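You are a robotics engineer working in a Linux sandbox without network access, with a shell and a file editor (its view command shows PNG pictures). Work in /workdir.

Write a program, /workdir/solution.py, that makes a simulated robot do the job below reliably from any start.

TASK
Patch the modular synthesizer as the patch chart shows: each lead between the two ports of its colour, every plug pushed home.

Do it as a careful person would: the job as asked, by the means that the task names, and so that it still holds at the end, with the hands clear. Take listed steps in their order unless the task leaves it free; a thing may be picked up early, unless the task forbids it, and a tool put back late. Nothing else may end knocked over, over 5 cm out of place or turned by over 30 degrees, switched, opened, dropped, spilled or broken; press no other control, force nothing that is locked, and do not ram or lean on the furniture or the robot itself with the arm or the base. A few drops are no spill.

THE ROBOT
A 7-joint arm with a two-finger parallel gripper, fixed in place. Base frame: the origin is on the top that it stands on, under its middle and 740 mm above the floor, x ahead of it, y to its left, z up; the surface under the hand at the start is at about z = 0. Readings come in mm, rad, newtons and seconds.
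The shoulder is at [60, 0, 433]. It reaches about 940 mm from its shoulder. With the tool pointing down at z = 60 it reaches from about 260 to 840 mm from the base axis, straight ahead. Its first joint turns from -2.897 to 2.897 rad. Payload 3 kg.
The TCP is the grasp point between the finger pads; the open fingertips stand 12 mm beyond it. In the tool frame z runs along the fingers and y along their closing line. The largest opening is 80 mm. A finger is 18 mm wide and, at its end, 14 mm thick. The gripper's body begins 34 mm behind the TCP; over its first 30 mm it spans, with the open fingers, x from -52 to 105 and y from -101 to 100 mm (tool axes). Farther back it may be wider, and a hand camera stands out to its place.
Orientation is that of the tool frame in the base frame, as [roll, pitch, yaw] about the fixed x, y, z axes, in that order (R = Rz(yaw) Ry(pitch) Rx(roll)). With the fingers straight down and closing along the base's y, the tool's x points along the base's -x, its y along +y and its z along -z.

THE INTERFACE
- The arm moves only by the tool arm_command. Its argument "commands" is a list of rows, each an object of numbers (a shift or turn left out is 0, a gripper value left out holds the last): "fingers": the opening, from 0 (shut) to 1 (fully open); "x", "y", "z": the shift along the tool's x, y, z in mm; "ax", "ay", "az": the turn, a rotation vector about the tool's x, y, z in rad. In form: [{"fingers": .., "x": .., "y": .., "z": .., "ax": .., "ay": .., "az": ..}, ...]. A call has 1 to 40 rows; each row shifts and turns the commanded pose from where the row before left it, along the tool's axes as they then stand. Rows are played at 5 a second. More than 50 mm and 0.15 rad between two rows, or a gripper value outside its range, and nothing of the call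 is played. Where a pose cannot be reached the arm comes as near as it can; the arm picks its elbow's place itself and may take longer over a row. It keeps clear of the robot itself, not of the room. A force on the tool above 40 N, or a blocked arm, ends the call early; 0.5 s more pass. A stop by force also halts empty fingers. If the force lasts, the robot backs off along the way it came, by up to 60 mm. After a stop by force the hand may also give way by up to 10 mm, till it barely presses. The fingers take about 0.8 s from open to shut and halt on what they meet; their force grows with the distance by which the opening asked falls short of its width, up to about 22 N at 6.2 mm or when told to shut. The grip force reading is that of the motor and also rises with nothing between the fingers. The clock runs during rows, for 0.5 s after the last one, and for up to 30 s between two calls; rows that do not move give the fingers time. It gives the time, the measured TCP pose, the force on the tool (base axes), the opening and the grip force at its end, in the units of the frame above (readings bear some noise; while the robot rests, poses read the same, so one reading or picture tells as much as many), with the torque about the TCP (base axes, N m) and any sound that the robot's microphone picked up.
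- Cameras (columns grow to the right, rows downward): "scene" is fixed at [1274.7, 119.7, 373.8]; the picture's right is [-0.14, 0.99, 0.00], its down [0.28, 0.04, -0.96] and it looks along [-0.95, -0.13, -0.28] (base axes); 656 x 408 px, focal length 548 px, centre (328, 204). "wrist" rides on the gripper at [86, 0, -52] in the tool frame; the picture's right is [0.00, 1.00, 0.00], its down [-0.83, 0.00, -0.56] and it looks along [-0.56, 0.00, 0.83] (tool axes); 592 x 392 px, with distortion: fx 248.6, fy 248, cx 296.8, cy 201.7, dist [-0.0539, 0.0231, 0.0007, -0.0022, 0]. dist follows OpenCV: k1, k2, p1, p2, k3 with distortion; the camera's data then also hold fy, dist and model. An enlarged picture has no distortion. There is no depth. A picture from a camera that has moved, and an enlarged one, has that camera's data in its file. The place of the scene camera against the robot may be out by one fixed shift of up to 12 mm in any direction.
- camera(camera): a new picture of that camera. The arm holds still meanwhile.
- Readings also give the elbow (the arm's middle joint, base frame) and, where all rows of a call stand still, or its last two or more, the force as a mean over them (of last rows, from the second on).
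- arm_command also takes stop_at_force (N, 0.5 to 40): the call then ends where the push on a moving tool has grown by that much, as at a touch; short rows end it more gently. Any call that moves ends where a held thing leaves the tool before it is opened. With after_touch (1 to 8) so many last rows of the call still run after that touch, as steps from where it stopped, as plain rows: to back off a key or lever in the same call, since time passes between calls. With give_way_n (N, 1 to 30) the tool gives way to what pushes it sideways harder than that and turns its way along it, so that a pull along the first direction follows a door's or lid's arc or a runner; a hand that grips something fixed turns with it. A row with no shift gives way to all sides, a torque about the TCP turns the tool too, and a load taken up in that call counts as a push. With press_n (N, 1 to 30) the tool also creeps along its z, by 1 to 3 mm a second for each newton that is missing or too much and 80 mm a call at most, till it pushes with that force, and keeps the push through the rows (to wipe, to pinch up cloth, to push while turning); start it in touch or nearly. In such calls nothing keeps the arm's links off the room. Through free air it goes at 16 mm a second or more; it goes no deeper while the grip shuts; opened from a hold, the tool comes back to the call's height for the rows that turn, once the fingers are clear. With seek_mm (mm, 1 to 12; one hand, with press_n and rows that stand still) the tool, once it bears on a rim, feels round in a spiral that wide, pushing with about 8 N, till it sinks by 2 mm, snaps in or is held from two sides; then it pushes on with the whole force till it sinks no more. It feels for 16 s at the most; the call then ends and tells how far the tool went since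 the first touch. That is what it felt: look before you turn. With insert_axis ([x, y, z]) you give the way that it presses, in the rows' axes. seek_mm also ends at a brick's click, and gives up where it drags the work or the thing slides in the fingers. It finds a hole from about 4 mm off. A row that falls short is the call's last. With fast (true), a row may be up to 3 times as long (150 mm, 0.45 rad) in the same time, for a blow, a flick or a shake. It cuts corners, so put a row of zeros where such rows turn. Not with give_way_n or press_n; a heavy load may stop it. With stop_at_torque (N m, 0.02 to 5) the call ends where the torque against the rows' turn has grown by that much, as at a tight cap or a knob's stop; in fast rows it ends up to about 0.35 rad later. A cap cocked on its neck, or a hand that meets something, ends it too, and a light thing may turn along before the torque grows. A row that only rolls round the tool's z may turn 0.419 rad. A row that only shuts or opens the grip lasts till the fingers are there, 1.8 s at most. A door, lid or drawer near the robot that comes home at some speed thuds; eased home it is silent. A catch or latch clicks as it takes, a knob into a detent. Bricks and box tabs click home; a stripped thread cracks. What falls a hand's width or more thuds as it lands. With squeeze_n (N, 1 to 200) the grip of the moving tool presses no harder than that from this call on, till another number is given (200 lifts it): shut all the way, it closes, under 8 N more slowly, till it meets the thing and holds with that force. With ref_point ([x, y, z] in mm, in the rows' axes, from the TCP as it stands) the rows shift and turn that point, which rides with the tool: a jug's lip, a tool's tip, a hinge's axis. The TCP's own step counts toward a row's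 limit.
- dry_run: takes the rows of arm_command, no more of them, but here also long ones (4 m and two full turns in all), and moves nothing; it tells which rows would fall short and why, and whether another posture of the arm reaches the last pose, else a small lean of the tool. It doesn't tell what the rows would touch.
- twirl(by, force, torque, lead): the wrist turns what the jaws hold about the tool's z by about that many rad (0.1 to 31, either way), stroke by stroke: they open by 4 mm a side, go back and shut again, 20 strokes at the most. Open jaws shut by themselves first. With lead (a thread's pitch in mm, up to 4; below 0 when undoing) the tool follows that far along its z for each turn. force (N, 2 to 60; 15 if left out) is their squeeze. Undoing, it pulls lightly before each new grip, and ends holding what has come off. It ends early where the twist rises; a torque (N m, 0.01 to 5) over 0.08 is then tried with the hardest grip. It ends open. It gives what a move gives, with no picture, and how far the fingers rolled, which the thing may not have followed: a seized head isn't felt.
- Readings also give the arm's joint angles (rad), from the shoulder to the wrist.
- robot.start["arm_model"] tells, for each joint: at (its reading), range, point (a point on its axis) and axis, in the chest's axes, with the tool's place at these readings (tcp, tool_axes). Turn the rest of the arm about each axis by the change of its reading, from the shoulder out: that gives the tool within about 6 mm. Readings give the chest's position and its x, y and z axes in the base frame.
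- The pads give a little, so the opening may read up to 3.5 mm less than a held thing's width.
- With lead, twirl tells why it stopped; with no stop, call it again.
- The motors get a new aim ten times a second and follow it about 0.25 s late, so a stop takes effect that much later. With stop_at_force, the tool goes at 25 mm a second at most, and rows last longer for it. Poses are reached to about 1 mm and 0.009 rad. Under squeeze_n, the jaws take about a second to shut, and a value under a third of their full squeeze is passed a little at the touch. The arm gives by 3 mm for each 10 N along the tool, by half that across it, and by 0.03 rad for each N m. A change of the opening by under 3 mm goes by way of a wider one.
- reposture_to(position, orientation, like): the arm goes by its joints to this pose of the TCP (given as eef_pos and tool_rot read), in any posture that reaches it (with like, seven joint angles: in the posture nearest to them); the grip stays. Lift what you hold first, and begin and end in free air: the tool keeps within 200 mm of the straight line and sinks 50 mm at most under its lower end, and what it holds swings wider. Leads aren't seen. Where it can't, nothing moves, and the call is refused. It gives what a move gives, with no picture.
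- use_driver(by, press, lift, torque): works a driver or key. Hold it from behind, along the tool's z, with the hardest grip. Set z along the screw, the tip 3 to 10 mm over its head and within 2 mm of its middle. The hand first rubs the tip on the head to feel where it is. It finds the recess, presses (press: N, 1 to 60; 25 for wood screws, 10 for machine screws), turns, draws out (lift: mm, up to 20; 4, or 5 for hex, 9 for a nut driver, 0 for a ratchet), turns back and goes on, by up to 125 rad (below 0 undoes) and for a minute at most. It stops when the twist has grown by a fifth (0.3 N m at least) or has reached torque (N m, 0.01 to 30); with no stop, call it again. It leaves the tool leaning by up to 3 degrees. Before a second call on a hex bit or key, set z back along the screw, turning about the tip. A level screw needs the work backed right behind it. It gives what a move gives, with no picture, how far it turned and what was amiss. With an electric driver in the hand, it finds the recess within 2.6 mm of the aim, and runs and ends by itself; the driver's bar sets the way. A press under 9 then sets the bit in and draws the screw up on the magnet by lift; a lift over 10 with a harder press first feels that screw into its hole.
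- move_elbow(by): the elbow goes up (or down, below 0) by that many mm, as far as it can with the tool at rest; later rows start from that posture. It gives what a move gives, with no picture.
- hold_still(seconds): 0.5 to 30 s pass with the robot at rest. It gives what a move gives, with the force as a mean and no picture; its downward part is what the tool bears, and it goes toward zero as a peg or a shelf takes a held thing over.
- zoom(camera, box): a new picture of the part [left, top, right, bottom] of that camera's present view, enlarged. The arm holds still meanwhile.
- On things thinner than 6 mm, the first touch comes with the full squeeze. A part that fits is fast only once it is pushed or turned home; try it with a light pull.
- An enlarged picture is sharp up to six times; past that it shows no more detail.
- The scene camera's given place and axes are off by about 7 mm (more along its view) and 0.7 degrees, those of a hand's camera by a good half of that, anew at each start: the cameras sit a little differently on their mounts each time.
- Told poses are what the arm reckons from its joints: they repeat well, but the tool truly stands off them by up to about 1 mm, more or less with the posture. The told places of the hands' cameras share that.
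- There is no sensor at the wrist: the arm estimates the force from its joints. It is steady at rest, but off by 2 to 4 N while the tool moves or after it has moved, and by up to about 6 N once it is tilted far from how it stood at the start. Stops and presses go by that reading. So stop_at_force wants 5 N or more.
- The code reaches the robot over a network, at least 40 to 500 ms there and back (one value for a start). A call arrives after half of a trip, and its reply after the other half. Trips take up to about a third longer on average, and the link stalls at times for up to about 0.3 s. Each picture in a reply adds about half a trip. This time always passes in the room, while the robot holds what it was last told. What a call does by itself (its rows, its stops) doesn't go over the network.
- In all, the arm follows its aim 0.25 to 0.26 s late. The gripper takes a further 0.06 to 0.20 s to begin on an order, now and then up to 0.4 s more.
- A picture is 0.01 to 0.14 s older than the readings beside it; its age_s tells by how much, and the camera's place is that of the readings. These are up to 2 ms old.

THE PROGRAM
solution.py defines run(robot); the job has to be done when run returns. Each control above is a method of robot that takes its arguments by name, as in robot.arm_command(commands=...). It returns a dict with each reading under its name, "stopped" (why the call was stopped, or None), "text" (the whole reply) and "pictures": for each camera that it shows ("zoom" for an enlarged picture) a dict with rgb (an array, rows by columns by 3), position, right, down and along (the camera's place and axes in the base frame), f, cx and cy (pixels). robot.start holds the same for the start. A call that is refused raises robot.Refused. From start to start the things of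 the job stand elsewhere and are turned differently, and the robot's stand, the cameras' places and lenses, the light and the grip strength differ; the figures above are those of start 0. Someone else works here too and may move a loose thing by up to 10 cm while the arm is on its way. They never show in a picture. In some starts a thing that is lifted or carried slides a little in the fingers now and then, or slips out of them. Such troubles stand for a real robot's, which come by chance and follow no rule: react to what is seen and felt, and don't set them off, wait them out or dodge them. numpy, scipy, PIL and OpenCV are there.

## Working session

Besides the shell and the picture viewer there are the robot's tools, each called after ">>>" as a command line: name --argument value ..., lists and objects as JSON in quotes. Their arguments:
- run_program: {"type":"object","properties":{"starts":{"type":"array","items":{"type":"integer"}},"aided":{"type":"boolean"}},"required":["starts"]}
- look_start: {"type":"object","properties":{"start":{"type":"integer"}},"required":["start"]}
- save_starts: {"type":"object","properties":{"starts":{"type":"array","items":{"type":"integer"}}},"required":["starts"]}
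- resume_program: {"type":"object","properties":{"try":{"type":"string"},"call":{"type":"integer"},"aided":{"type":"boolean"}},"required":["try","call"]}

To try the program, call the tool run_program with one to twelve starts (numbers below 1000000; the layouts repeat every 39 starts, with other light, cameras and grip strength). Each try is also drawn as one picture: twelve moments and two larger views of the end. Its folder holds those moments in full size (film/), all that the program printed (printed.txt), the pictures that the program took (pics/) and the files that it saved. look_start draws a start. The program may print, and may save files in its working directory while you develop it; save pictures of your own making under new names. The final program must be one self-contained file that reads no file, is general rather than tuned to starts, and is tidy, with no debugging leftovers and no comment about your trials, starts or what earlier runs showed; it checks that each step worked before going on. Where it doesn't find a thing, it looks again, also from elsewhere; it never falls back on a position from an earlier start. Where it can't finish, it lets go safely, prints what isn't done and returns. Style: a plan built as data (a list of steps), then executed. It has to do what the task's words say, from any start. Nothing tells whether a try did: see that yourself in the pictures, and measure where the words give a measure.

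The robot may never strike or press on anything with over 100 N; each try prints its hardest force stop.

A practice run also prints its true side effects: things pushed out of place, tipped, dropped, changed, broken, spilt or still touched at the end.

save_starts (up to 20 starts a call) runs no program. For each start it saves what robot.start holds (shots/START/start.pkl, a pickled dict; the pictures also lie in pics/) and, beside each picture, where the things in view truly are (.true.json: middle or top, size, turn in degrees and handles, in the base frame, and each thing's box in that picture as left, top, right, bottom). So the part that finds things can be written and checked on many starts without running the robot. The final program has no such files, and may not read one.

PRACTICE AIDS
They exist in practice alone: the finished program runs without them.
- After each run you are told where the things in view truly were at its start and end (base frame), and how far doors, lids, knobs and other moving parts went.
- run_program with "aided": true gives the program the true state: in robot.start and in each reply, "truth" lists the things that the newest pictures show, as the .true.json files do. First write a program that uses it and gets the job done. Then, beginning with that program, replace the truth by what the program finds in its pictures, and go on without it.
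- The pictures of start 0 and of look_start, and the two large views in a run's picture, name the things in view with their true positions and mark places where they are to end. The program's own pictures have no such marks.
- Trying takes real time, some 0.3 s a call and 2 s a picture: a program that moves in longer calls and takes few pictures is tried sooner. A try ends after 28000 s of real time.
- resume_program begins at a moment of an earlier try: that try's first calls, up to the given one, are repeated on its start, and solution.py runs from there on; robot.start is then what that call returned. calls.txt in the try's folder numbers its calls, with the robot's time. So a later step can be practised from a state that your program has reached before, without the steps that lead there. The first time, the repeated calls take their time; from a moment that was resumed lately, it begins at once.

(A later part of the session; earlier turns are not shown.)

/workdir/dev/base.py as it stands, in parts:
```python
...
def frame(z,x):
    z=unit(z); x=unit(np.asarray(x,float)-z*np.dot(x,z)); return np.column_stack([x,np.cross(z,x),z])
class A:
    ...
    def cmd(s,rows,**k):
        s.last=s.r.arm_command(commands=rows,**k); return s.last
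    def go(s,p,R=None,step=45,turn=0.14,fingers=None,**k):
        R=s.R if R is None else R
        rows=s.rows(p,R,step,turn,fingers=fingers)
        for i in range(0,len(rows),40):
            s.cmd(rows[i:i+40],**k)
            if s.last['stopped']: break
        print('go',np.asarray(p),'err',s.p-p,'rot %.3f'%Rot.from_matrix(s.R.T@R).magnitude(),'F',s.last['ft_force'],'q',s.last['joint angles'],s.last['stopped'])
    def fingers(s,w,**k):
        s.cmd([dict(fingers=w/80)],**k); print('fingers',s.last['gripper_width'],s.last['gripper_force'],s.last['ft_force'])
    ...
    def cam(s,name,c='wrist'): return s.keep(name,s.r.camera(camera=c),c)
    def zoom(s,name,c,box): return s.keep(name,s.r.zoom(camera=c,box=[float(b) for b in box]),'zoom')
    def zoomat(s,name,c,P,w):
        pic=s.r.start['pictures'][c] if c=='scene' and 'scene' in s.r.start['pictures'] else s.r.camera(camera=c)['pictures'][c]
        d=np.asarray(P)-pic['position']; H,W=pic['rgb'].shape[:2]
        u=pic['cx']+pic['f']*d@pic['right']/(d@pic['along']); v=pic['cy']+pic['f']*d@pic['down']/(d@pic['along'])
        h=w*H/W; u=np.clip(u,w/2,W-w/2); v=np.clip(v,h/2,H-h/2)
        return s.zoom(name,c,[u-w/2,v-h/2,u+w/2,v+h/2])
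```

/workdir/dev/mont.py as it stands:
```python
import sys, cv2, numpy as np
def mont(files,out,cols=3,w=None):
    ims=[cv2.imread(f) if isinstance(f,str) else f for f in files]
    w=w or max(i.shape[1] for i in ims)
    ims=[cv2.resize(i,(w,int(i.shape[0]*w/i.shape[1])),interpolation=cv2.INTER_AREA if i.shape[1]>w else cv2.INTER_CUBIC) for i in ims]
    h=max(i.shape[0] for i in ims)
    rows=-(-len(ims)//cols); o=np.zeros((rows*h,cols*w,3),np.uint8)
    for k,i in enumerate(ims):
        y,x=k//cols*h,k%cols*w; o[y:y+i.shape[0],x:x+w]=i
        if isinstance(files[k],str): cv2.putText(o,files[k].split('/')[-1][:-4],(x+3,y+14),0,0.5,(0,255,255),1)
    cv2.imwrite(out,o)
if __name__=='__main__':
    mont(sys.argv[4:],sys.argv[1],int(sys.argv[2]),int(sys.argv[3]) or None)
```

View /workdir/view/m.png

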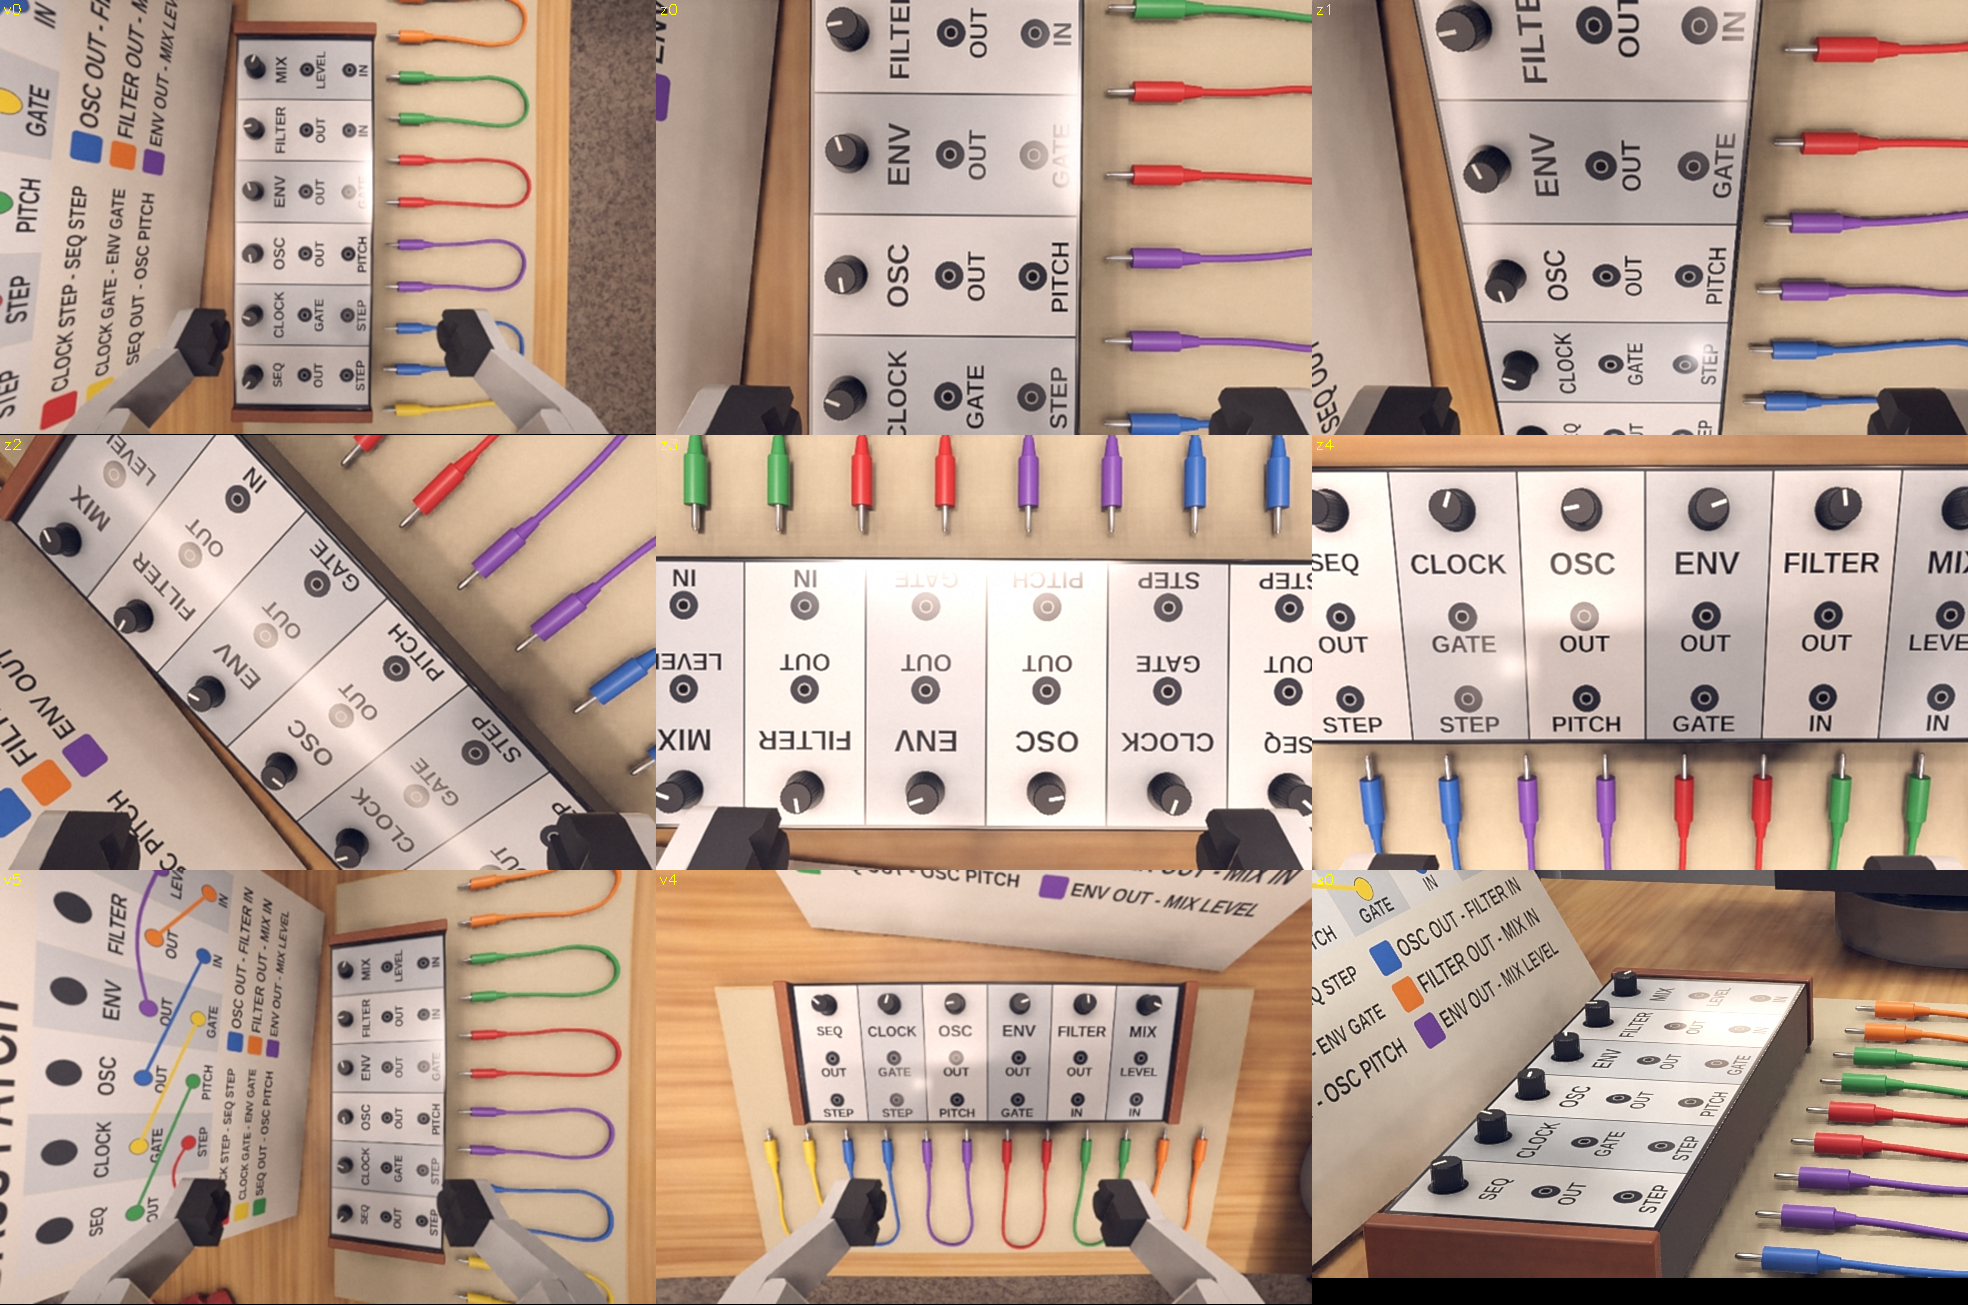

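```bash
cd /workdir; cat > dev/geo.py <<'EOF'
import numpy as np, cv2, pickle
from scipy.spatial.transform import Rotation as Rot
from scipy.optimize import least_squares
np.set_printoptions(precision=2, suppress=True, linewidth=160)
class V:
    def __init__(s,f):
        d=pickle.load(open(f+'.pkl','rb')); p=d['pic']; s.rgb=p['rgb']; s.tp=d['p']; s.tR=d['R']
        s.c0=np.array(p['position']); C=np.column_stack([p['right'],p['down'],p['along']]); U,_,W=np.linalg.svd(C); s.C0=U@W
        s.K=np.array([[p['f'],0,p['cx']],[0,p.get('fy',p['f']),p['cy']],[0,0,1.]]); s.dist=np.array(p.get('dist',np.zeros(5)),float); s.c=s.c0; s.C=s.C0
    def fix(s,e): s.c=s.c0+s.tR@e[:3]; s.C=s.tR@Rot.from_rotvec(e[3:6]).as_matrix()@s.tR.T@s.C0
    def proj(s,P):
        P=np.asarray(P,float); q=(P-s.c)@s.C; x=q[...,0]/q[...,2]; y=q[...,1]/q[...,2]; r=x*x+y*y; k1,k2,p1,p2,k3=s.dist; g=1+k1*r+k2*r*r
        return np.stack([s.K[0,0]*(x*g+2*p1*x*y+p2*(r+2*x*x))+s.K[0,2],s.K[1,1]*(y*g+p1*(r+2*y*y)+2*p2*x*y)+s.K[1,2]],-1)
    def ray(s,uv):
        n=cv2.undistortPoints(np.asarray(uv,float).reshape(-1,1,2),s.K,s.dist).reshape(-1,2); d=np.c_[n,np.ones(len(n))]@s.C.T; return d/np.linalg.norm(d,axis=1)[:,None]
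    def onz(s,uv,z): d=s.ray(uv); return s.c+d*((z-s.c[2])/d[:,2])[:,None]
def tri(vs,uvs):
    A=np.zeros((3,3));b=np.zeros(3)
    for v,uv in zip(vs,uvs):
        d=v.ray(uv)[0]; M=np.eye(3)-np.outer(d,d); A+=M; b+=M@v.c
    return np.linalg.solve(A,b)
EOF
cat > dev/t1.py <<'EOF'
import sys; sys.path.insert(0,'dev')
from geo import *
D='runs/006_start0/'
vs=[V(D+n) for n in ['z0','z1','z2','z3','z4','v0','v4','v5']]
for v in vs[:1]: print((v.c-v.tp)@v.tR, v.K)
print((vs[5].c-vs[5].tp)@vs[5].tR, vs[5].tR.T@vs[5].C)
res=0.5; X,Y=np.meshgrid(np.arange(300,700,res),np.arange(-200,-50,res)); G=np.stack([X,Y,X*0+55],-1)
r=np.hypot(*np.meshgrid(*[np.arange(-8.5,8.6,res)]*2)); T=cv2.GaussianBlur(((r>6.5)+0.5*((r>2)&(r<2.8))).astype(np.float32),(0,0),1)
obs=[]; ims=[]
for i,v in enumerate(vs):
    uv=v.proj(G).astype(np.float32); im=cv2.remap(v.rgb,uv[...,0],uv[...,1],cv2.INTER_CUBIC); ims.append(im)
    m=cv2.matchTemplate(im.mean(2).astype(np.float32),T,cv2.TM_CCOEFF_NORMED)
    ys,xs=np.nonzero((m==cv2.dilate(m,np.ones((21,21))))&(m>0.8))
    for y,x in zip(ys,xs):
        if not(0<x<m.shape[1]-1 and 0<y<m.shape[0]-1): continue
        dx=(m[y,x-1]-m[y,x+1])/(2*(m[y,x-1]-2*m[y,x]+m[y,x+1])); dy=(m[y-1,x]-m[y+1,x])/(2*(m[y-1,x]-2*m[y,x]+m[y+1,x]))
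        P=np.array([300+(x+dx+17)*res,-200+(y+dy+17)*res,55])
        if P[1]>-150: obs.append((i,int(round((P[0]-357)/56)),int(P[1]>-110),v.proj(P),P,m[y,x]))
for o in obs[:14]: print(o)
def f(x):
    for v in vs: v.fix(x[:6])
    o=x[6:9]; c,s=np.cos(x[9]),np.sin(x[9])
    return np.concatenate([(vs[i].proj(o+np.array([c,s,0])*(k-2.5)*x[10]+np.array([-s,c,0])*j*x[11])-uv)*500/vs[i].K[0,0] for i,k,j,uv,P,_ in obs])
r=least_squares(f,[0]*6+[497,-125,55,0,56,38],loss='soft_l1',f_scale=0.5); np.set_printoptions(precision=4); print(r.x, np.std(r.fun),len(obs))
np.set_printoptions(precision=2)
for i in range(len(vs)): print(i, r.fun.reshape(-1,2)[[o[0]==i for o in obs]].mean(0),r.fun.reshape(-1,2)[[o[0]==i for o in obs]].std(0))
pickle.dump(r.x,open('dev/cal0.pkl','wb'))
f(r.x)
k=592/656
z0,z1,z2,z3,z4,v0,v4,v5=vs
print('knob top',tri([z0,z1,z3],[np.array([847-656,152])*k,np.array([1484-1312,175])*k,np.array([924-656,797-435])*k]))
print('chart corner',v4.onz(np.array([[1222-656,971-870],[826-656,914-870]])*k,0))
print('synth corners',v4.onz(np.array([[776-656,981-870],[1197-656,982-870],[795-656,1124-870],[1177-656,1124-870]])*k,r.x[8]+2))
print('mat',v4.onz(np.array([[716-656,987-870],[1254-656,988-870]])*k,11))
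s=V(D+'s0'); s.fix(np.zeros(6))
import json
p=pickle.load(open('shots/0/start.pkl','rb'))
EOF
python3 dev/t1.py
```

```text
[ 87.26   1.57 -51.04] [[484.9   0.  306. ]
 [  0.  484.9 195.8]
 [  0.    0.    1. ]]
[ 86.84   1.27 -50.96] [[ 0.   -0.83 -0.56]
 [ 1.    0.   -0.  ]
 [ 0.   -0.56  0.83]]
(0, 2, 0, array([264.72, 138.97]), array([ 466.05, -130.34,   55.  ]), np.float32(0.9475421))
(0, 3, 0, array([263.85, 248.57]), array([ 521.38, -130.45,   55.  ]), np.float32(0.95681113))
(0, 4, 0, array([262.98, 357.7 ]), array([ 576.48, -130.56,   55.  ]), np.float32(0.95461434))
(0, 1, 0, array([265.75,  29.07]), array([ 410.58, -130.15,   55.  ]), np.float32(0.9597986))
(0, 2, 1, array([339.96, 139.7 ]), array([466.18, -92.36,  55.  ]), np.float32(0.8981045))
(0, 3, 1, array([339.45, 249.21]), array([521.48, -92.28,  55.  ]), np.float32(0.9540423))
(0, 4, 1, array([338.24, 358.37]), array([576.6 , -92.56,  55.  ]), np.float32(0.9635188))
(0, 1, 1, array([341.38,  29.65]), array([410.63, -91.97,  55.  ]), np.float32(0.95791614))
(1, 1, 0, array([253.96,  23.29]), array([ 412.49, -130.44,   55.  ]), np.float32(0.9477981))
(1, 2, 0, array([260.21, 149.37]), array([ 467.54, -130.5 ,   55.  ]), np.float32(0.9538146))
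(1, 3, 0, array([265.16, 248.68]), array([ 522.65, -130.56,   55.  ]), np.float32(0.9597658))
(1, 4, 0, array([269.13, 328.61]), array([ 577.57, -130.62,   55.  ]), np.float32(0.9498959))
(1, 4, 1, array([335.86, 329.21]), array([577.97, -92.78,  55.  ]), np.float32(0.9016711))
(1, 3, 1, array([339.58, 249.01]), array([522.8 , -92.42,  55.  ]), np.float32(0.9557136))
[   2.7186   -2.2253   -0.9556    0.0022   -0.0098   -0.0021  494.4149 -132.9444   57.3729   -0.0001   55.2006   38.1241] 8.653055214247352 86
0 [-0.33 -0.27] [0.16 0.24]
1 [-0.1  -0.53] [0.12 0.31]
2 [ 1.98 16.12] [ 5.28 31.84]
3 [ 0.12 -0.08] [0.16 0.12]
4 [-0.21 -0.2 ] [0.34 0.06]
5 [0.49 0.15] [0.24 0.17]
6 [0.16 0.36] [0.08 0.08]
7 [ 0.   -0.01] [0.16 0.11]
knob top [ 467.26 -178.16   66.39]
chart corner [[ 244.36 -221.1     0.  ]
 [ 655.53 -274.      0.  ]]
synth corners [[ 672.56 -198.77   59.37]
 [ 314.56 -198.28   59.37]
 [ 673.76  -72.13   59.37]
 [ 314.72  -71.13   59.37]]
mat [[ 769.94 -202.89   11.  ]
 [ 217.1  -202.25   11.  ]]
```

```bash
cd /workdir; cat >> dev/base.py <<'EOF'
    def truth(s,col):
        for t in s.last.get('truth',{}).get('things',[]) if isinstance(s.last.get('truth'),dict) else s.last.get('truth',[]):
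            if t['name'].startswith(col+' plug'): print('   T',t['centre'],t['yaw'],t['tilt'],t['foot_top_z'])
def rotv(v): return Rot.from_rotvec(v).as_matrix()
EOF
cat > dev/e4.py <<'EOF'
def first(a,col,x,J,th=42):
    robot=a.r
    th=np.radians(th); ax=np.array([0,-1.,0])
    R=frame(ax*np.cos(th)-Z*np.sin(th),Z)
    tip=np.array([x,-54,16.5])
    a.go([x,0,200],frame([0,0,-1],[0,-1,0]))
    p=np.array([x,-20,27.])
    a.go(p+[0,0,60],R,fingers=0.35)
    a.go(p+[0,0,6],R,step=20)
    a.go(p-[0,0,6],R,step=2,stop_at_force=5)
    print(a.last['text'][:200],a.p)
    a.go(a.p+[0,0,1.5],R)
    a.fingers(0)
    tt=a.R.T@(tip-a.p); at=a.R.T@ax; print('tip in tool',tt,at)
    a.zoomat(col+'g','scene',[x,20,50],220)
    a.cam(col+'gw')
    a.go([x,-20,200],R,step=20)
    R2=rotv([np.pi/2,0,0])@R
    a.go(np.array([x,-20,250]),R2)
    a.zoomat(col+'h','scene',[x,0,170],400); a.truth(col)
    a.go(J+[0,0,150]-R2@tt,R2,step=20)
    a.zoomat(col+'h2','scene',J+[0,40,70],350); a.truth(col)
    a.go(J+[0,0,4]-R2@tt,R2,step=15)
    a.zoomat(col+'h3','scene',J+[0,40,70],350); a.truth(col)
    a.zoomat(col+'tip','scene',J,110)
    a.zoomat(col+'tipw','wrist',J,200)
    p0=a.p
    a.cmd([{}]*3,press_n=15,seek_mm=4,insert_axis=[float(v) for v in a.R.T@-Z]); print(a.last['text'],a.p-p0)
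    a.zoomat(col+'in','scene',J,110); a.truth(col)
    a.fingers(26)
    a.go(a.p-a.R[:,2]*50,step=15)
    a.go(a.p+[0,0,150])
    a.go([J[0],-110,300],frame([0,0,-1],[0,-1,0]))
    a.zoomat(col+'end','scene',J+[0,40,70],350); a.truth(col)
    a.zoomat(col+'end2','scene',J,110)
    a.cam(col+'endw')
def run(robot):
    a=A(robot)
    a.go([480,-60,330],frame([0,0,-1],[-1,0,0]))
    first(a,'yellow',693,np.array([577.5,-133,57]))
EOF
cat dev/base.py dev/e4.py > solution.py
```

```text
(no output)
```

>>> run_program --starts '[0]' --aided true

```text
start 0: the program ran to its end; ended at 38 s after 28 calls; force stops 0; side effects: none; picture: runs/007_start0/film.png
truly, at the start (base frame, mm): red patch lead middle [451.0, 52.0, 14.0]; red plug middle [473.0, -29.0, 17.0], turned 180.0 degrees; red plug middle [429.0, -29.0, 17.0], turned -180.0 degrees; yellow patch lead middle [715.0, 51.0, 14.0]; yellow plug middle [737.0, -29.0, 17.0], turned 180.0 degrees; yellow plug middle [693.0, -29.0, 17.0], turned -180.0 degrees; green patch lead middle [363.0, 52.0, 14.0]; green plug middle [385.0, -29.0, 17.0], turned 180.0 degrees; green plug middle [341.0, -29.0, 17.0], turned -180.0 degrees; blue patch lead middle [627.0, 51.0, 14.0]; blue plug middle [649.0, -29.0, 17.0], turned 180.0 degrees; blue plug middle [605.0, -29.0, 17.0], turned -180.0 degrees; orange patch lead middle [275.0, 51.0, 14.0]; orange plug middle [297.0, -29.0, 17.0], turned 180.0 degrees; orange plug middle [253.0, -29.0, 17.0], turned -180.0 degrees; purple patch lead middle [539.0, 51.0, 14.0]
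truly, at the end (base frame, mm): red patch lead middle [451.0, 52.0, 14.0]; red plug middle [473.0, -29.0, 17.0], turned 180.0 degrees; red plug middle [429.0, -29.0, 17.0], turned -180.0 degrees; yellow patch lead middle [612.0, -109.0, 88.0]; yellow plug middle [608.0, -198.0, 62.0], turned 171.0 degrees; yellow plug middle [577.0, -133.0, 68.0], turned -178.0 degrees; green patch lead middle [363.0, 52.0, 14.0]; green plug middle [385.0, -29.0, 17.0], turned 180.0 degrees; green plug middle [341.0, -29.0, 17.0], turned -180.0 degrees; blue patch lead middle [627.0, 51.0, 14.0]; blue plug middle [649.0, -29.0, 17.0], turned 180.0 degrees; blue plug middle [605.0, -29.0, 17.0], turned -180.0 degrees; orange patch lead middle [275.0, 51.0, 14.0]; orange plug middle [297.0, -29.0, 17.0], turned 180.0 degrees; orange plug middle [253.0, -29.0, 17.0], turned -180.0 degrees; purple patch lead middle [539.0, 51.0, 14.0]
 -1.571]
ft_force: [0.4, 0.0, 0.4]
wrist_torque: [-0.37, -0.11, -0.16]
gripper_width: 28.3
gripper_force: 0.1
joint angles: [0.241, 1. [692.9 -19.6  25.9]
go [692.9 -19.6  27.4] err [-0.4 -0.2 -0.1] rot 0.003 F [0.4, 0.3, -0.6] q [0.241, 1.094, -0.113, 1.518, -0.93, 0.969, -0.67] None
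fingers 9.6 21.7 [0.2, 0.8, -0.3]
tip in tool [14.86 -0.44 32.61] [0.67 0.   0.74]
go [693 -20 200] err [-1.  -0.9 -0.1] rot 0.003 F [0.0, 0.6, -1.3] q [0.246, 0.693, -0.103, 1.752, -0.895, 1.082, -0.813] None
go [693 -20 250] err [0.4 0.1 0.9] rot 0.008 F [-0.5, 1.3, -0.8] q [-0.738, 0.684, 0.625, 1.792, 0.415, 0.963, -2.047] None
   T [720.0, 38.0, 102.0] -94.0 7 [76.0, 128.0]
   T [693.0, -9.0, 241.0] -178.0 1 [216.0, 266.0]
go [ 577.06 -143.77  241.18] err [-0.36 -0.03 -0.18] rot 0.008 F [0.6, 1.3, -1.4] q [-1.009, 0.511, 0.583, 2.035, 0.44, 1.061, -2.299] None
   T [578.0, -128.0, 93.0] -104.0 23 [67.0, 118.0]
   T [577.0, -133.0, 231.0] -178.0 0 [206.0, 256.0]
go [ 577.06 -143.77   95.18] err [ 0.44  0.57 -0.48] rot 0.001 F [0.9, 0.8, 0.1] q [-0.922, 0.841, 0.49, 1.95, 0.365, 0.834, -2.381] None
   T [599.0, -126.0, 66.0] -166.0 73 [51.0, 80.0]
   T [577.0, -133.0, 85.0] -178.0 1 [60.0, 110.0]
clock: 30.0
eef_pos: [577.4, -144.7, 76.4]
tool_rot: [-3.14, 0.758, -1.567]
ft_force: [1.1, 2.0, -0.9]
mean force: [1.03, 2.49, 5.27]
wrist_torque: [0.04, 0.35, -0.09]
gripper_width: 9.6
gripper_force: 22.0
joint angles: [-0.922, 0.899, 0.483, 1.911, 0.358, 0.843, -2.398]
elbow: [268.0, -209.9, 571.9]
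joints allow a turn about the tool's z of: [4.887, -1.92]
the tool went since the first touch: [0.1, -0.6, -7.0]
chest position: [-0.0, 0.0, 432.9]
chest axes: [[1.0, 0.0, 0.0], [0.0, 1.0, 0.0], [0.0, 0.0, 1.0]]
heard: snap
stopped in row 3: it sank and bears again, or is held from two sides; the commanded pose is now the measured one [ -0.1  -1.5 -18.3]
   T [608.0, -199.0, 62.0] 171.0 84 [52.0, 73.0]
   T [577.0, -133.0, 68.0] -178.0 0 [43.0, 93.0]
fingers 25.7 0.1 [0.5, 1.8, -1.1]
go [ 577.45 -178.87  113.81] err [ 0.05 -0.63 -0.11] rot 0.002 F [1.7, 1.9, -0.5] q [-0.963, 0.833, 0.48, 1.883, 0.344, 0.946, -2.389] None
go [ 577.5 -179.5  263.7] err [-0.3  0.   0. ] rot 0.004 F [0.6, 2.3, -2.8] q [-1.047, 0.515, 0.567, 1.955, 0.419, 1.166, -2.311] None
go [ 577.5 -110.   300. ] err [ 0.3  0.2 -0.2] rot 0.006 F [1.5, 0.0, -0.3] q [-0.724, 0.147, 0.517, 2.276, -0.099, 0.738, -1.712] None
   T [608.0, -198.0, 62.0] 171.0 84 [52.0, 73.0]
   T [577.0, -133.0, 68.0] -178.0 0 [43.0, 93.0]
```

```bash
cd /workdir; D=runs/007_start0; python3 dev/mont.py view/m.png 4 500 $D/yellow{g,gw,h,h2,h3,tip,tipw,in,end,end2,endw}.png
```

```text
(no output)
```

View /workdir/view/m.png

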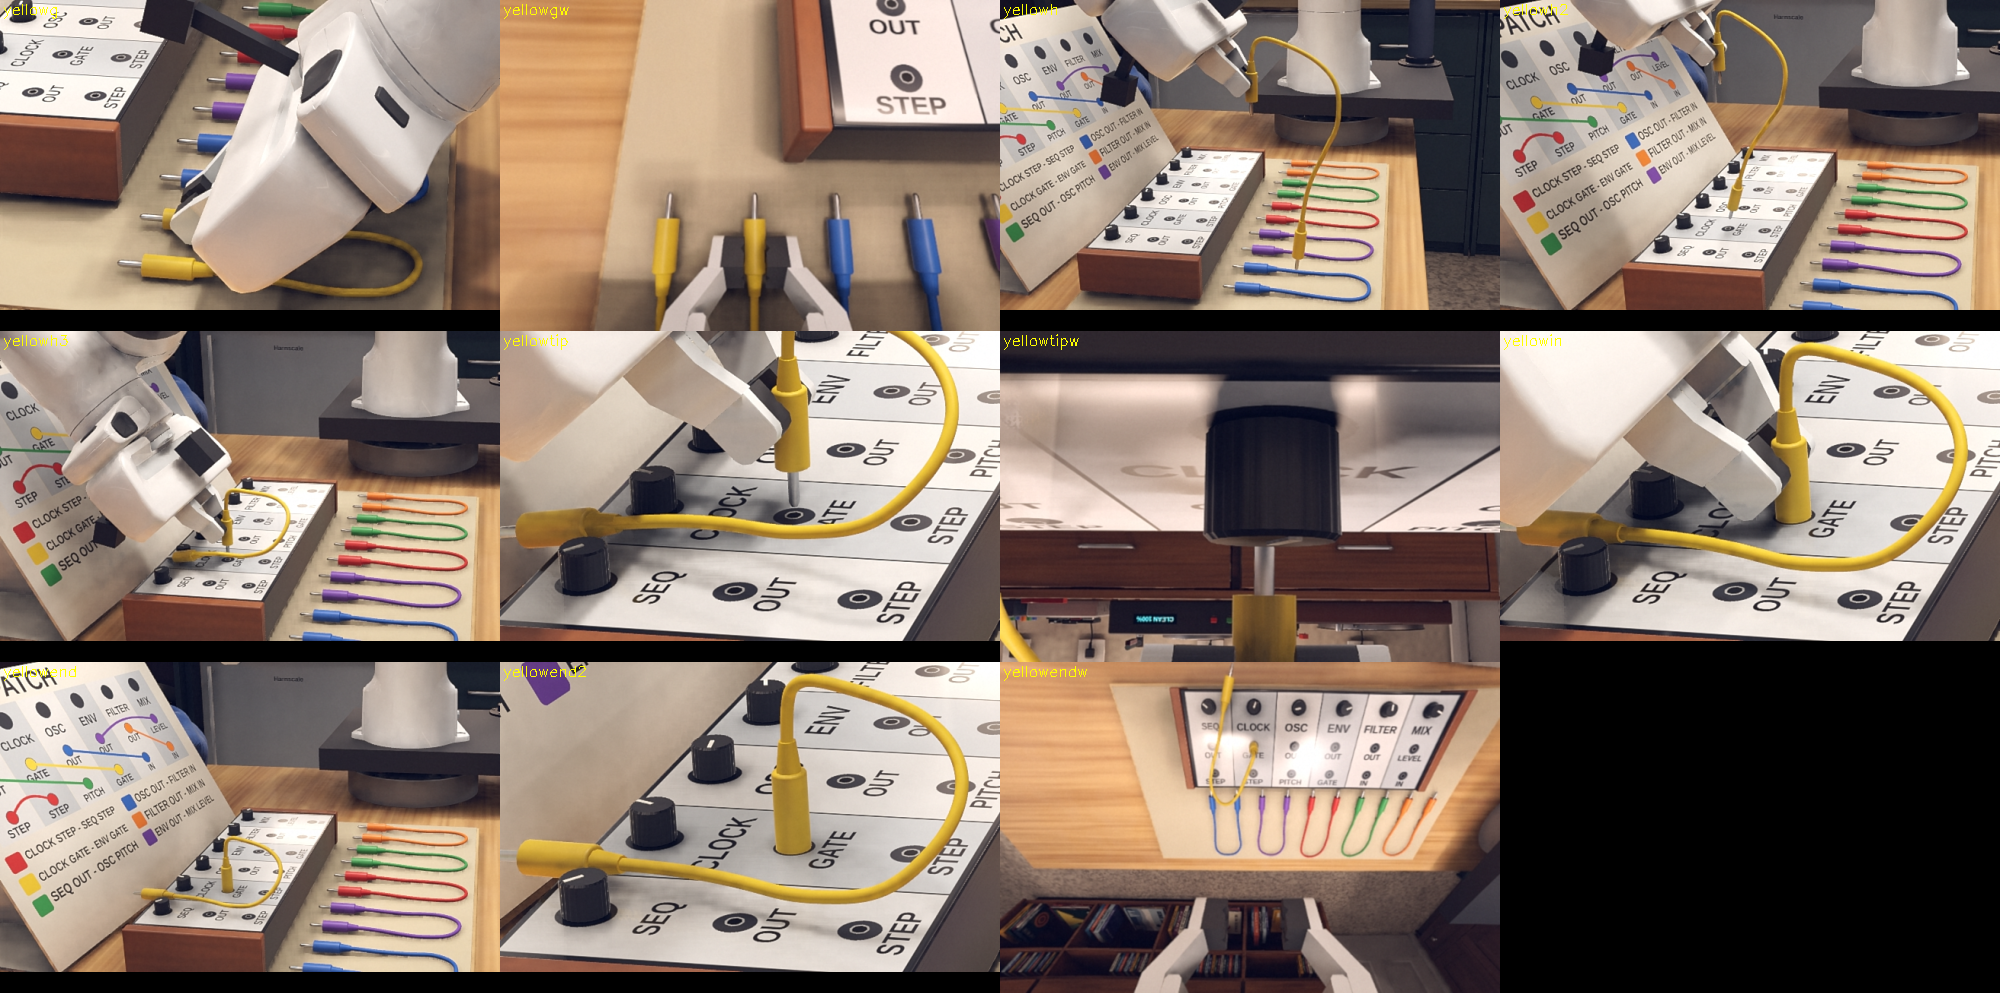

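```bash
cd /workdir; cat > dev/e5.py <<'EOF'
def pick(a,x,th=42):
    th=np.radians(th); ax=np.array([0,-1.,0])
    R=frame(ax*np.cos(th)-Z*np.sin(th),Z)
    tip=np.array([x,-54,16.5])
    a.go([x,0,200],frame([0,0,-1],[0,-1,0]))
    p=np.array([x,-17,27.])
    a.go(p+[0,0,60],R,fingers=0.35)
    a.go(p,R,step=20)
    a.fingers(0)
    tt=a.R.T@(tip-a.p); at=a.R.T@ax; print('tip in tool',tt,at)
    a.go([x,-20,200],R,step=25)
    return R,tt,at
def run(robot):
    import time; t=time.time()
    a=A(robot)
    a.go([480,-60,330],frame([0,0,-1],[-1,0,0]))
    R,tt,at=pick(a,737)
    a.go([700,-60,300],rotv([1.1,0,0])@R,step=20,turn=0.1)
    a.go([490,-140,290],step=20)
    for i in range(4):
        a.zoom('sw%d'%i,'wrist',[197,60,397,192]); print(a.r.hold_still(seconds=0.5)['clock'])
    a.cam('w'); a.zoomat('s','scene',[467,-95,170],330); a.last=robot.hold_still(seconds=2); a.truth('yellow')
    a.zoomat('s2','scene',[467,-95,80],110); a.zoom('w2','wrist',[197,60,397,192]); print(time.time()-t)
EOF
cat dev/base.py dev/e5.py > solution.py
```

```text
(no output)
```

>>> run_program --starts '[0,39]' --aided true

```text
start 0: the program ran to its end; ended at 27 s after 21 calls; force stops 0; side effects: wj yellow lead a is still touched; picture: runs/008_start0/film.png
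truly, at the start (base frame, mm): red patch lead middle [451.0, 52.0, 14.0]; red plug middle [473.0, -29.0, 17.0], turned 180.0 degrees; red plug middle [429.0, -29.0, 17.0], turned -180.0 degrees; yellow patch lead middle [715.0, 51.0, 14.0]; yellow plug middle [737.0, -29.0, 17.0], turned 180.0 degrees; yellow plug middle [693.0, -29.0, 17.0], turned -180.0 degrees; green patch lead middle [363.0, 52.0, 14.0]; green plug middle [385.0, -29.0, 17.0], turned 180.0 degrees; green plug middle [341.0, -29.0, 17.0], turned -180.0 degrees; blue patch lead middle [627.0, 51.0, 14.0]; blue plug middle [649.0, -29.0, 17.0], turned 180.0 degrees; blue plug middle [605.0, -29.0, 17.0], turned -180.0 degrees; orange patch lead middle [275.0, 51.0, 14.0]; orange plug middle [297.0, -29.0, 17.0], turned 180.0 degrees; orange plug middle [253.0, -29.0, 17.0], turned -180.0 degrees; purple patch lead middle [539.0, 51.0, 14.0]
truly, at the end (base frame, mm): red patch lead middle [451.0, 52.0, 14.0]; red plug middle [473.0, -29.0, 17.0], turned 180.0 degrees; red plug middle [429.0, -29.0, 17.0], turned -180.0 degrees; yellow patch lead middle [489.0, -73.0, 237.0]; yellow plug middle [490.0, -137.0, 276.0], turned -178.0 degrees; yellow plug middle [467.0, -79.0, 111.0], turned 60.0 degrees; green patch lead middle [363.0, 52.0, 14.0]; green plug middle [385.0, -29.0, 17.0], turned 180.0 degrees; green plug middle [341.0, -29.0, 17.0], turned -180.0 degrees; blue patch lead middle [627.0, 51.0, 14.0]; blue plug middle [649.0, -29.0, 17.0], turned 180.0 degrees; blue plug middle [605.0, -29.0, 17.0], turned -180.0 degrees; orange patch lead middle [275.0, 51.0, 14.0]; orange plug middle [297.0, -29.0, 17.0], turned 180.0 degrees; orange plug middle [253.0, -29.0, 17.0], turned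 -180.0 degrees; purple patch lead middle [539.0, 51.0, 14.0]
go [480 -60 330] err [-0.5  0.8  0.2] rot 0.002 F [-0.1, -1.0, -1.1] q [-0.377, -0.225, 0.241, 2.602, 0.075, 0.759, -0.195] None
go [737   0 200] err [0.6 0.4 0. ] rot 0.006 F [0.6, 0.7, 0.0] q [-0.318, 0.724, 0.365, 1.681, -0.333, 0.799, -1.379] None
go [737. -17.  87.] err [0.1 0.6 0.7] rot 0.010 F [0.4, 0.7, 0.7] q [0.222, 1.058, -0.091, 1.401, -0.873, 1.077, -0.803] None
go [737. -17.  27.] err [-0.2  0.  -0.2] rot 0.006 F [0.9, -0.5, -0.2] q [0.222, 1.21, -0.101, 1.288, -0.881, 1.04, -0.778] None
fingers 9.6 22.1 [0.7, 0.0, -0.3]
tip in tool [16.58 -0.04 33.48] [0.67 0.01 0.74]
go [737 -20 200] err [-0.7  0.1 -0.1] rot 0.005 F [0.2, 0.9, -0.6] q [0.229, 0.81, -0.094, 1.546, -0.853, 1.138, -0.89] None
go [700 -60 300] err [0.  0.2 0.2] rot 0.004 F [0.8, 0.1, -0.9] q [-0.478, 0.473, 0.367, 1.803, 0.122, 0.932, -1.791] None
go [ 490 -140  290] err [ 0.2 -1.3  0.5] rot 0.005 F [-0.4, 2.4, -0.8] q [-0.693, -0.005, 0.311, 2.463, 0.339, 0.815, -2.201] None
19.3
20.7
22.2
23.6
   T [490.0, -137.0, 276.0] -178.0 28 [251.0, 301.0]
   T [467.0, -79.0, 111.0] 60.0 10 [85.0, 136.0]
47.035155057907104

start 39: the program ran to its end; ended at 28 s after 21 calls; force stops 0; side effects: wj yellow lead a is still touched; picture: runs/008_start39/film.png
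truly, at the start (base frame, mm): red patch lead middle [451.0, 52.0, 14.0]; red plug middle [473.0, -29.0, 17.0], turned 180.0 degrees; red plug middle [429.0, -29.0, 17.0], turned -180.0 degrees; yellow patch lead middle [715.0, 51.0, 14.0]; yellow plug middle [737.0, -29.0, 17.0], turned 180.0 degrees; yellow plug middle [693.0, -29.0, 17.0], turned -180.0 degrees; green patch lead middle [363.0, 52.0, 14.0]; green plug middle [385.0, -29.0, 17.0], turned 180.0 degrees; green plug middle [341.0, -29.0, 17.0], turned -180.0 degrees; blue patch lead middle [627.0, 51.0, 14.0]; blue plug middle [649.0, -29.0, 17.0], turned 180.0 degrees; blue plug middle [605.0, -29.0, 17.0], turned -180.0 degrees; orange patch lead middle [275.0, 51.0, 14.0]; orange plug middle [297.0, -29.0, 17.0], turned 180.0 degrees; orange plug middle [253.0, -29.0, 17.0], turned -180.0 degrees; purple patch lead middle [539.0, 51.0, 14.0]
truly, at the end (base frame, mm): red patch lead middle [451.0, 52.0, 14.0]; red plug middle [473.0, -29.0, 17.0], turned 180.0 degrees; red plug middle [429.0, -29.0, 17.0], turned -180.0 degrees; yellow patch lead middle [488.0, -71.0, 236.0]; yellow plug middle [489.0, -136.0, 274.0], turned 179.0 degrees; yellow plug middle [466.0, -77.0, 110.0], turned 62.0 degrees; green patch lead middle [363.0, 52.0, 14.0]; green plug middle [385.0, -29.0, 17.0], turned 180.0 degrees; green plug middle [341.0, -29.0, 17.0], turned -180.0 degrees; blue patch lead middle [627.0, 51.0, 14.0]; blue plug middle [649.0, -29.0, 17.0], turned 180.0 degrees; blue plug middle [605.0, -29.0, 17.0], turned -180.0 degrees; orange patch lead middle [275.0, 51.0, 14.0]; orange plug middle [297.0, -29.0, 17.0], turned 180.0 degrees; orange plug middle [253.0, -29.0, 17.0], turned -180.0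 degrees; purple patch lead middle [539.0, 51.0, 14.0]
go [480 -60 330] err [0.4 0.  0. ] rot 0.002 F [2.9, 0.2, 1.0] q [0.037, -0.22, -0.182, 2.601, -0.056, 0.757, -0.101] None
go [737   0 200] err [-1.  -0.2 -0.1] rot 0.005 F [2.7, 0.2, 3.7] q [-0.028, 0.681, 0.031, 1.696, -0.03, 0.768, -1.559] None
go [737. -17.  87.] err [1.3 0.1 0.6] rot 0.010 F [0.3, -1.6, 1.9] q [0.48, 1.114, -0.435, 1.433, -0.534, 0.932, -0.939] None
go [737. -17.  27.] err [-1.  -0.6 -0.5] rot 0.006 F [0.4, 1.3, 1.8] q [0.447, 1.26, -0.408, 1.316, -0.525, 0.92, -0.918] None
fingers 9.7 30.3 [-0.7, 0.0, 1.7]
tip in tool [16.81 -1.04 33.86] [0.67 0.   0.74]
go [737 -20 200] err [-0.2  1.1  0.4] rot 0.008 F [-1.4, -1.0, 1.0] q [0.536, 0.871, -0.482, 1.576, -0.56, 1.002, -1.03] None
go [700 -60 300] err [ 0.2 -0.7  0.3] rot 0.008 F [-0.3, -0.1, 0.3] q [-0.14, 0.45, -0.017, 1.789, 0.332, 0.972, -1.92] None
go [ 490 -140  290] err [-1.2  0.3 -1. ] rot 0.002 F [0.6, -0.5, 0.6] q [-0.278, -0.005, -0.105, 2.468, 0.344, 0.813, -2.203] None
19.2
20.7
22.2
23.7
   T [489.0, -136.0, 274.0] 179.0 27 [249.0, 299.0]
   T [466.0, -77.0, 110.0] 62.0 10 [85.0, 136.0]
45.9669144153595
```

```bash
cd /workdir; D=runs/008_start0; python3 dev/mont.py view/m.png 4 500 $D/{sw0,sw1,sw2,sw3,w,s,s2,w2}.png; cat $D/calls.txt | tail -3
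```

```text
19 26.9 s hold_still
20 27.0 s zoom
21 27.3 s zoom
```

View /workdir/view/m.png

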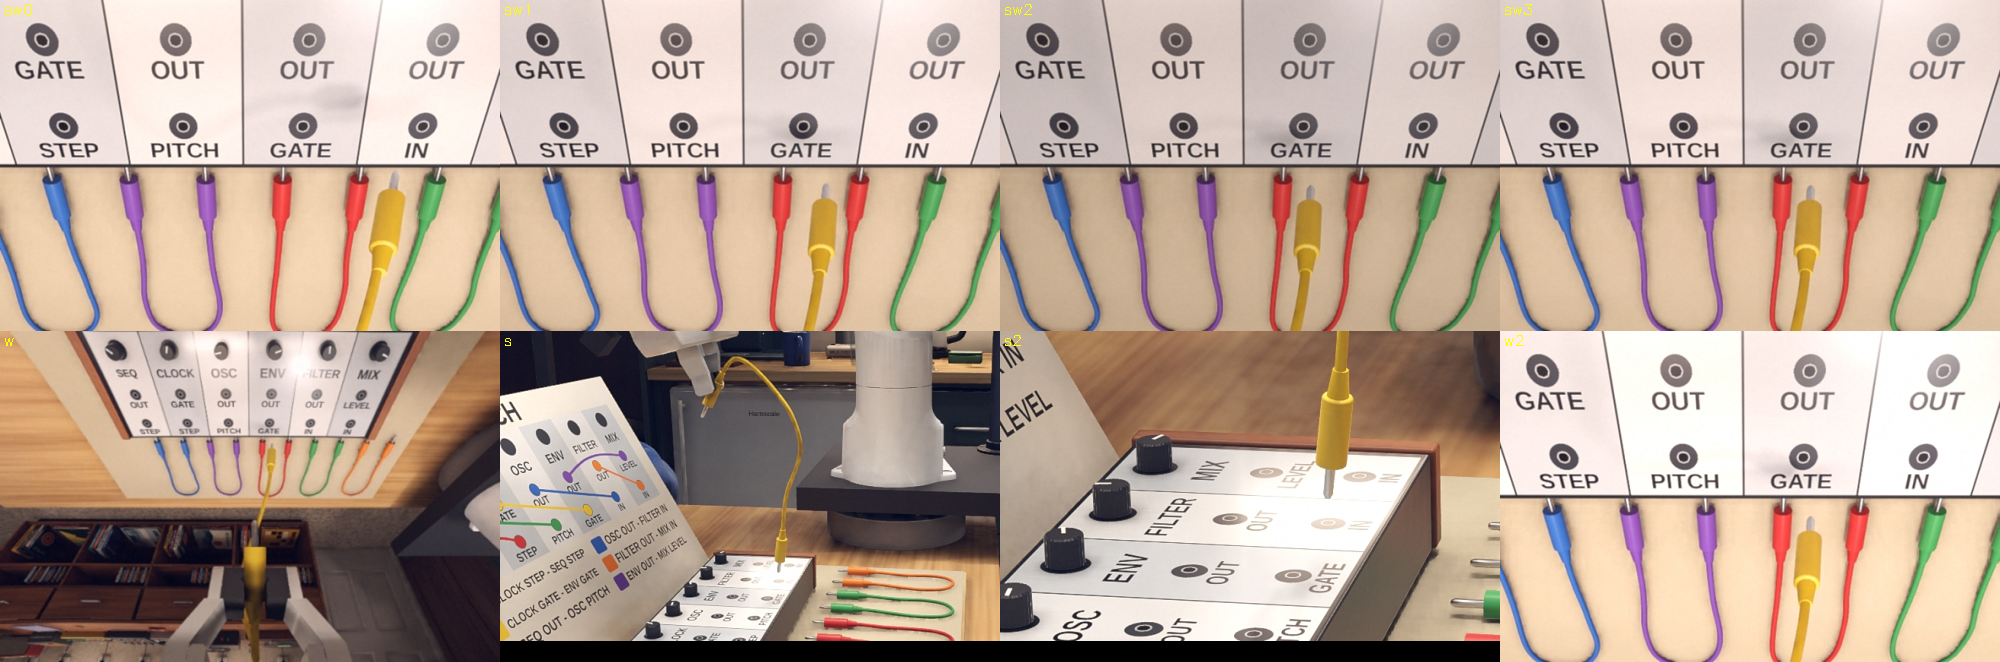

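```bash
cd /workdir; cat > dev/t2.py <<'EOF'
import sys; sys.path.insert(0,'dev')
from geo import *
e=pickle.load(open('dev/cal0.pkl','rb'))
v=V('runs/008_start0/w2'); v.fix(e)
k=592/500
d=v.ray([(1810-1500)*k,(517.5-331)*k])[0]
for z in (85,86,87): print(v.c+d*(z-v.c[2])/d[2])
print('jack',v.onz([(1802-1500)*k,(457-331)*k],57))
s=V('runs/008_start0/s2'); k=656/500
print(s.proj([467,-95,57])/k,(1292-1000,576-331))
off=s.proj([467,-95,57])-np.array([1292-1000,576-331])*k
print(tri([v,s],[np.array([1810-1500,517.5-331])*592/500,np.array([1328-1000,498-331])*k+off]))
EOF
python3 dev/t2.py
```

```text
[464.49 -81.72  85.  ]
[464.61 -82.4   86.  ]
[464.73 -83.08  87.  ]
jack [[467.41 -95.16  57.  ]]
[252.14 216.71] (292, 245)
[464.46 -81.95  85.84]
```

```bash
cd /workdir; cat > dev/e6.py <<'EOF'
def run(robot):
    a=A(robot); R=a.R
    tip=np.array([464.5,-82,85.8]); J=np.array([467.3,-95,57])
    p=a.p+J-tip
    a.go(p+[0,0,4],R,step=5)
    robot.hold_still(seconds=3)
    for i,(dx,dy) in enumerate([(0,0),(1,0),(0,1),(-1,0),(0,-1)]):
        a.go(p+[dx,dy,3],R,step=2); a.last=robot.hold_still(seconds=1); a.truth('yellow')
        a.zoomat('a%d'%i,'scene',J+[0,15,25],110)
        a.go(p+[dx,dy,-8],R,step=2); a.zoomat('b%d'%i,'scene',J+[0,15,25],110); a.zoom('c%d'%i,'wrist',[270,95,370,161]); a.truth('yellow')
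        T=[t for t in a.last['truth']['things'] if t['name']=='yellow plug' and t['centre'][2]<150] if isinstance(a.last['truth'],dict) else [t for t in a.last['truth'] if t['name']=='yellow plug' and t['centre'][2]<150]
        if T and T[0]['centre'][2]<79: break
    for i in range(3):
        a.go(a.p+[0,0,-15],R,step=3); a.zoomat('d%d'%i,'scene',J+[0,15,25],110); a.truth('yellow')
EOF
cat dev/base.py dev/e6.py > solution.py
```

```text
(no output)
```

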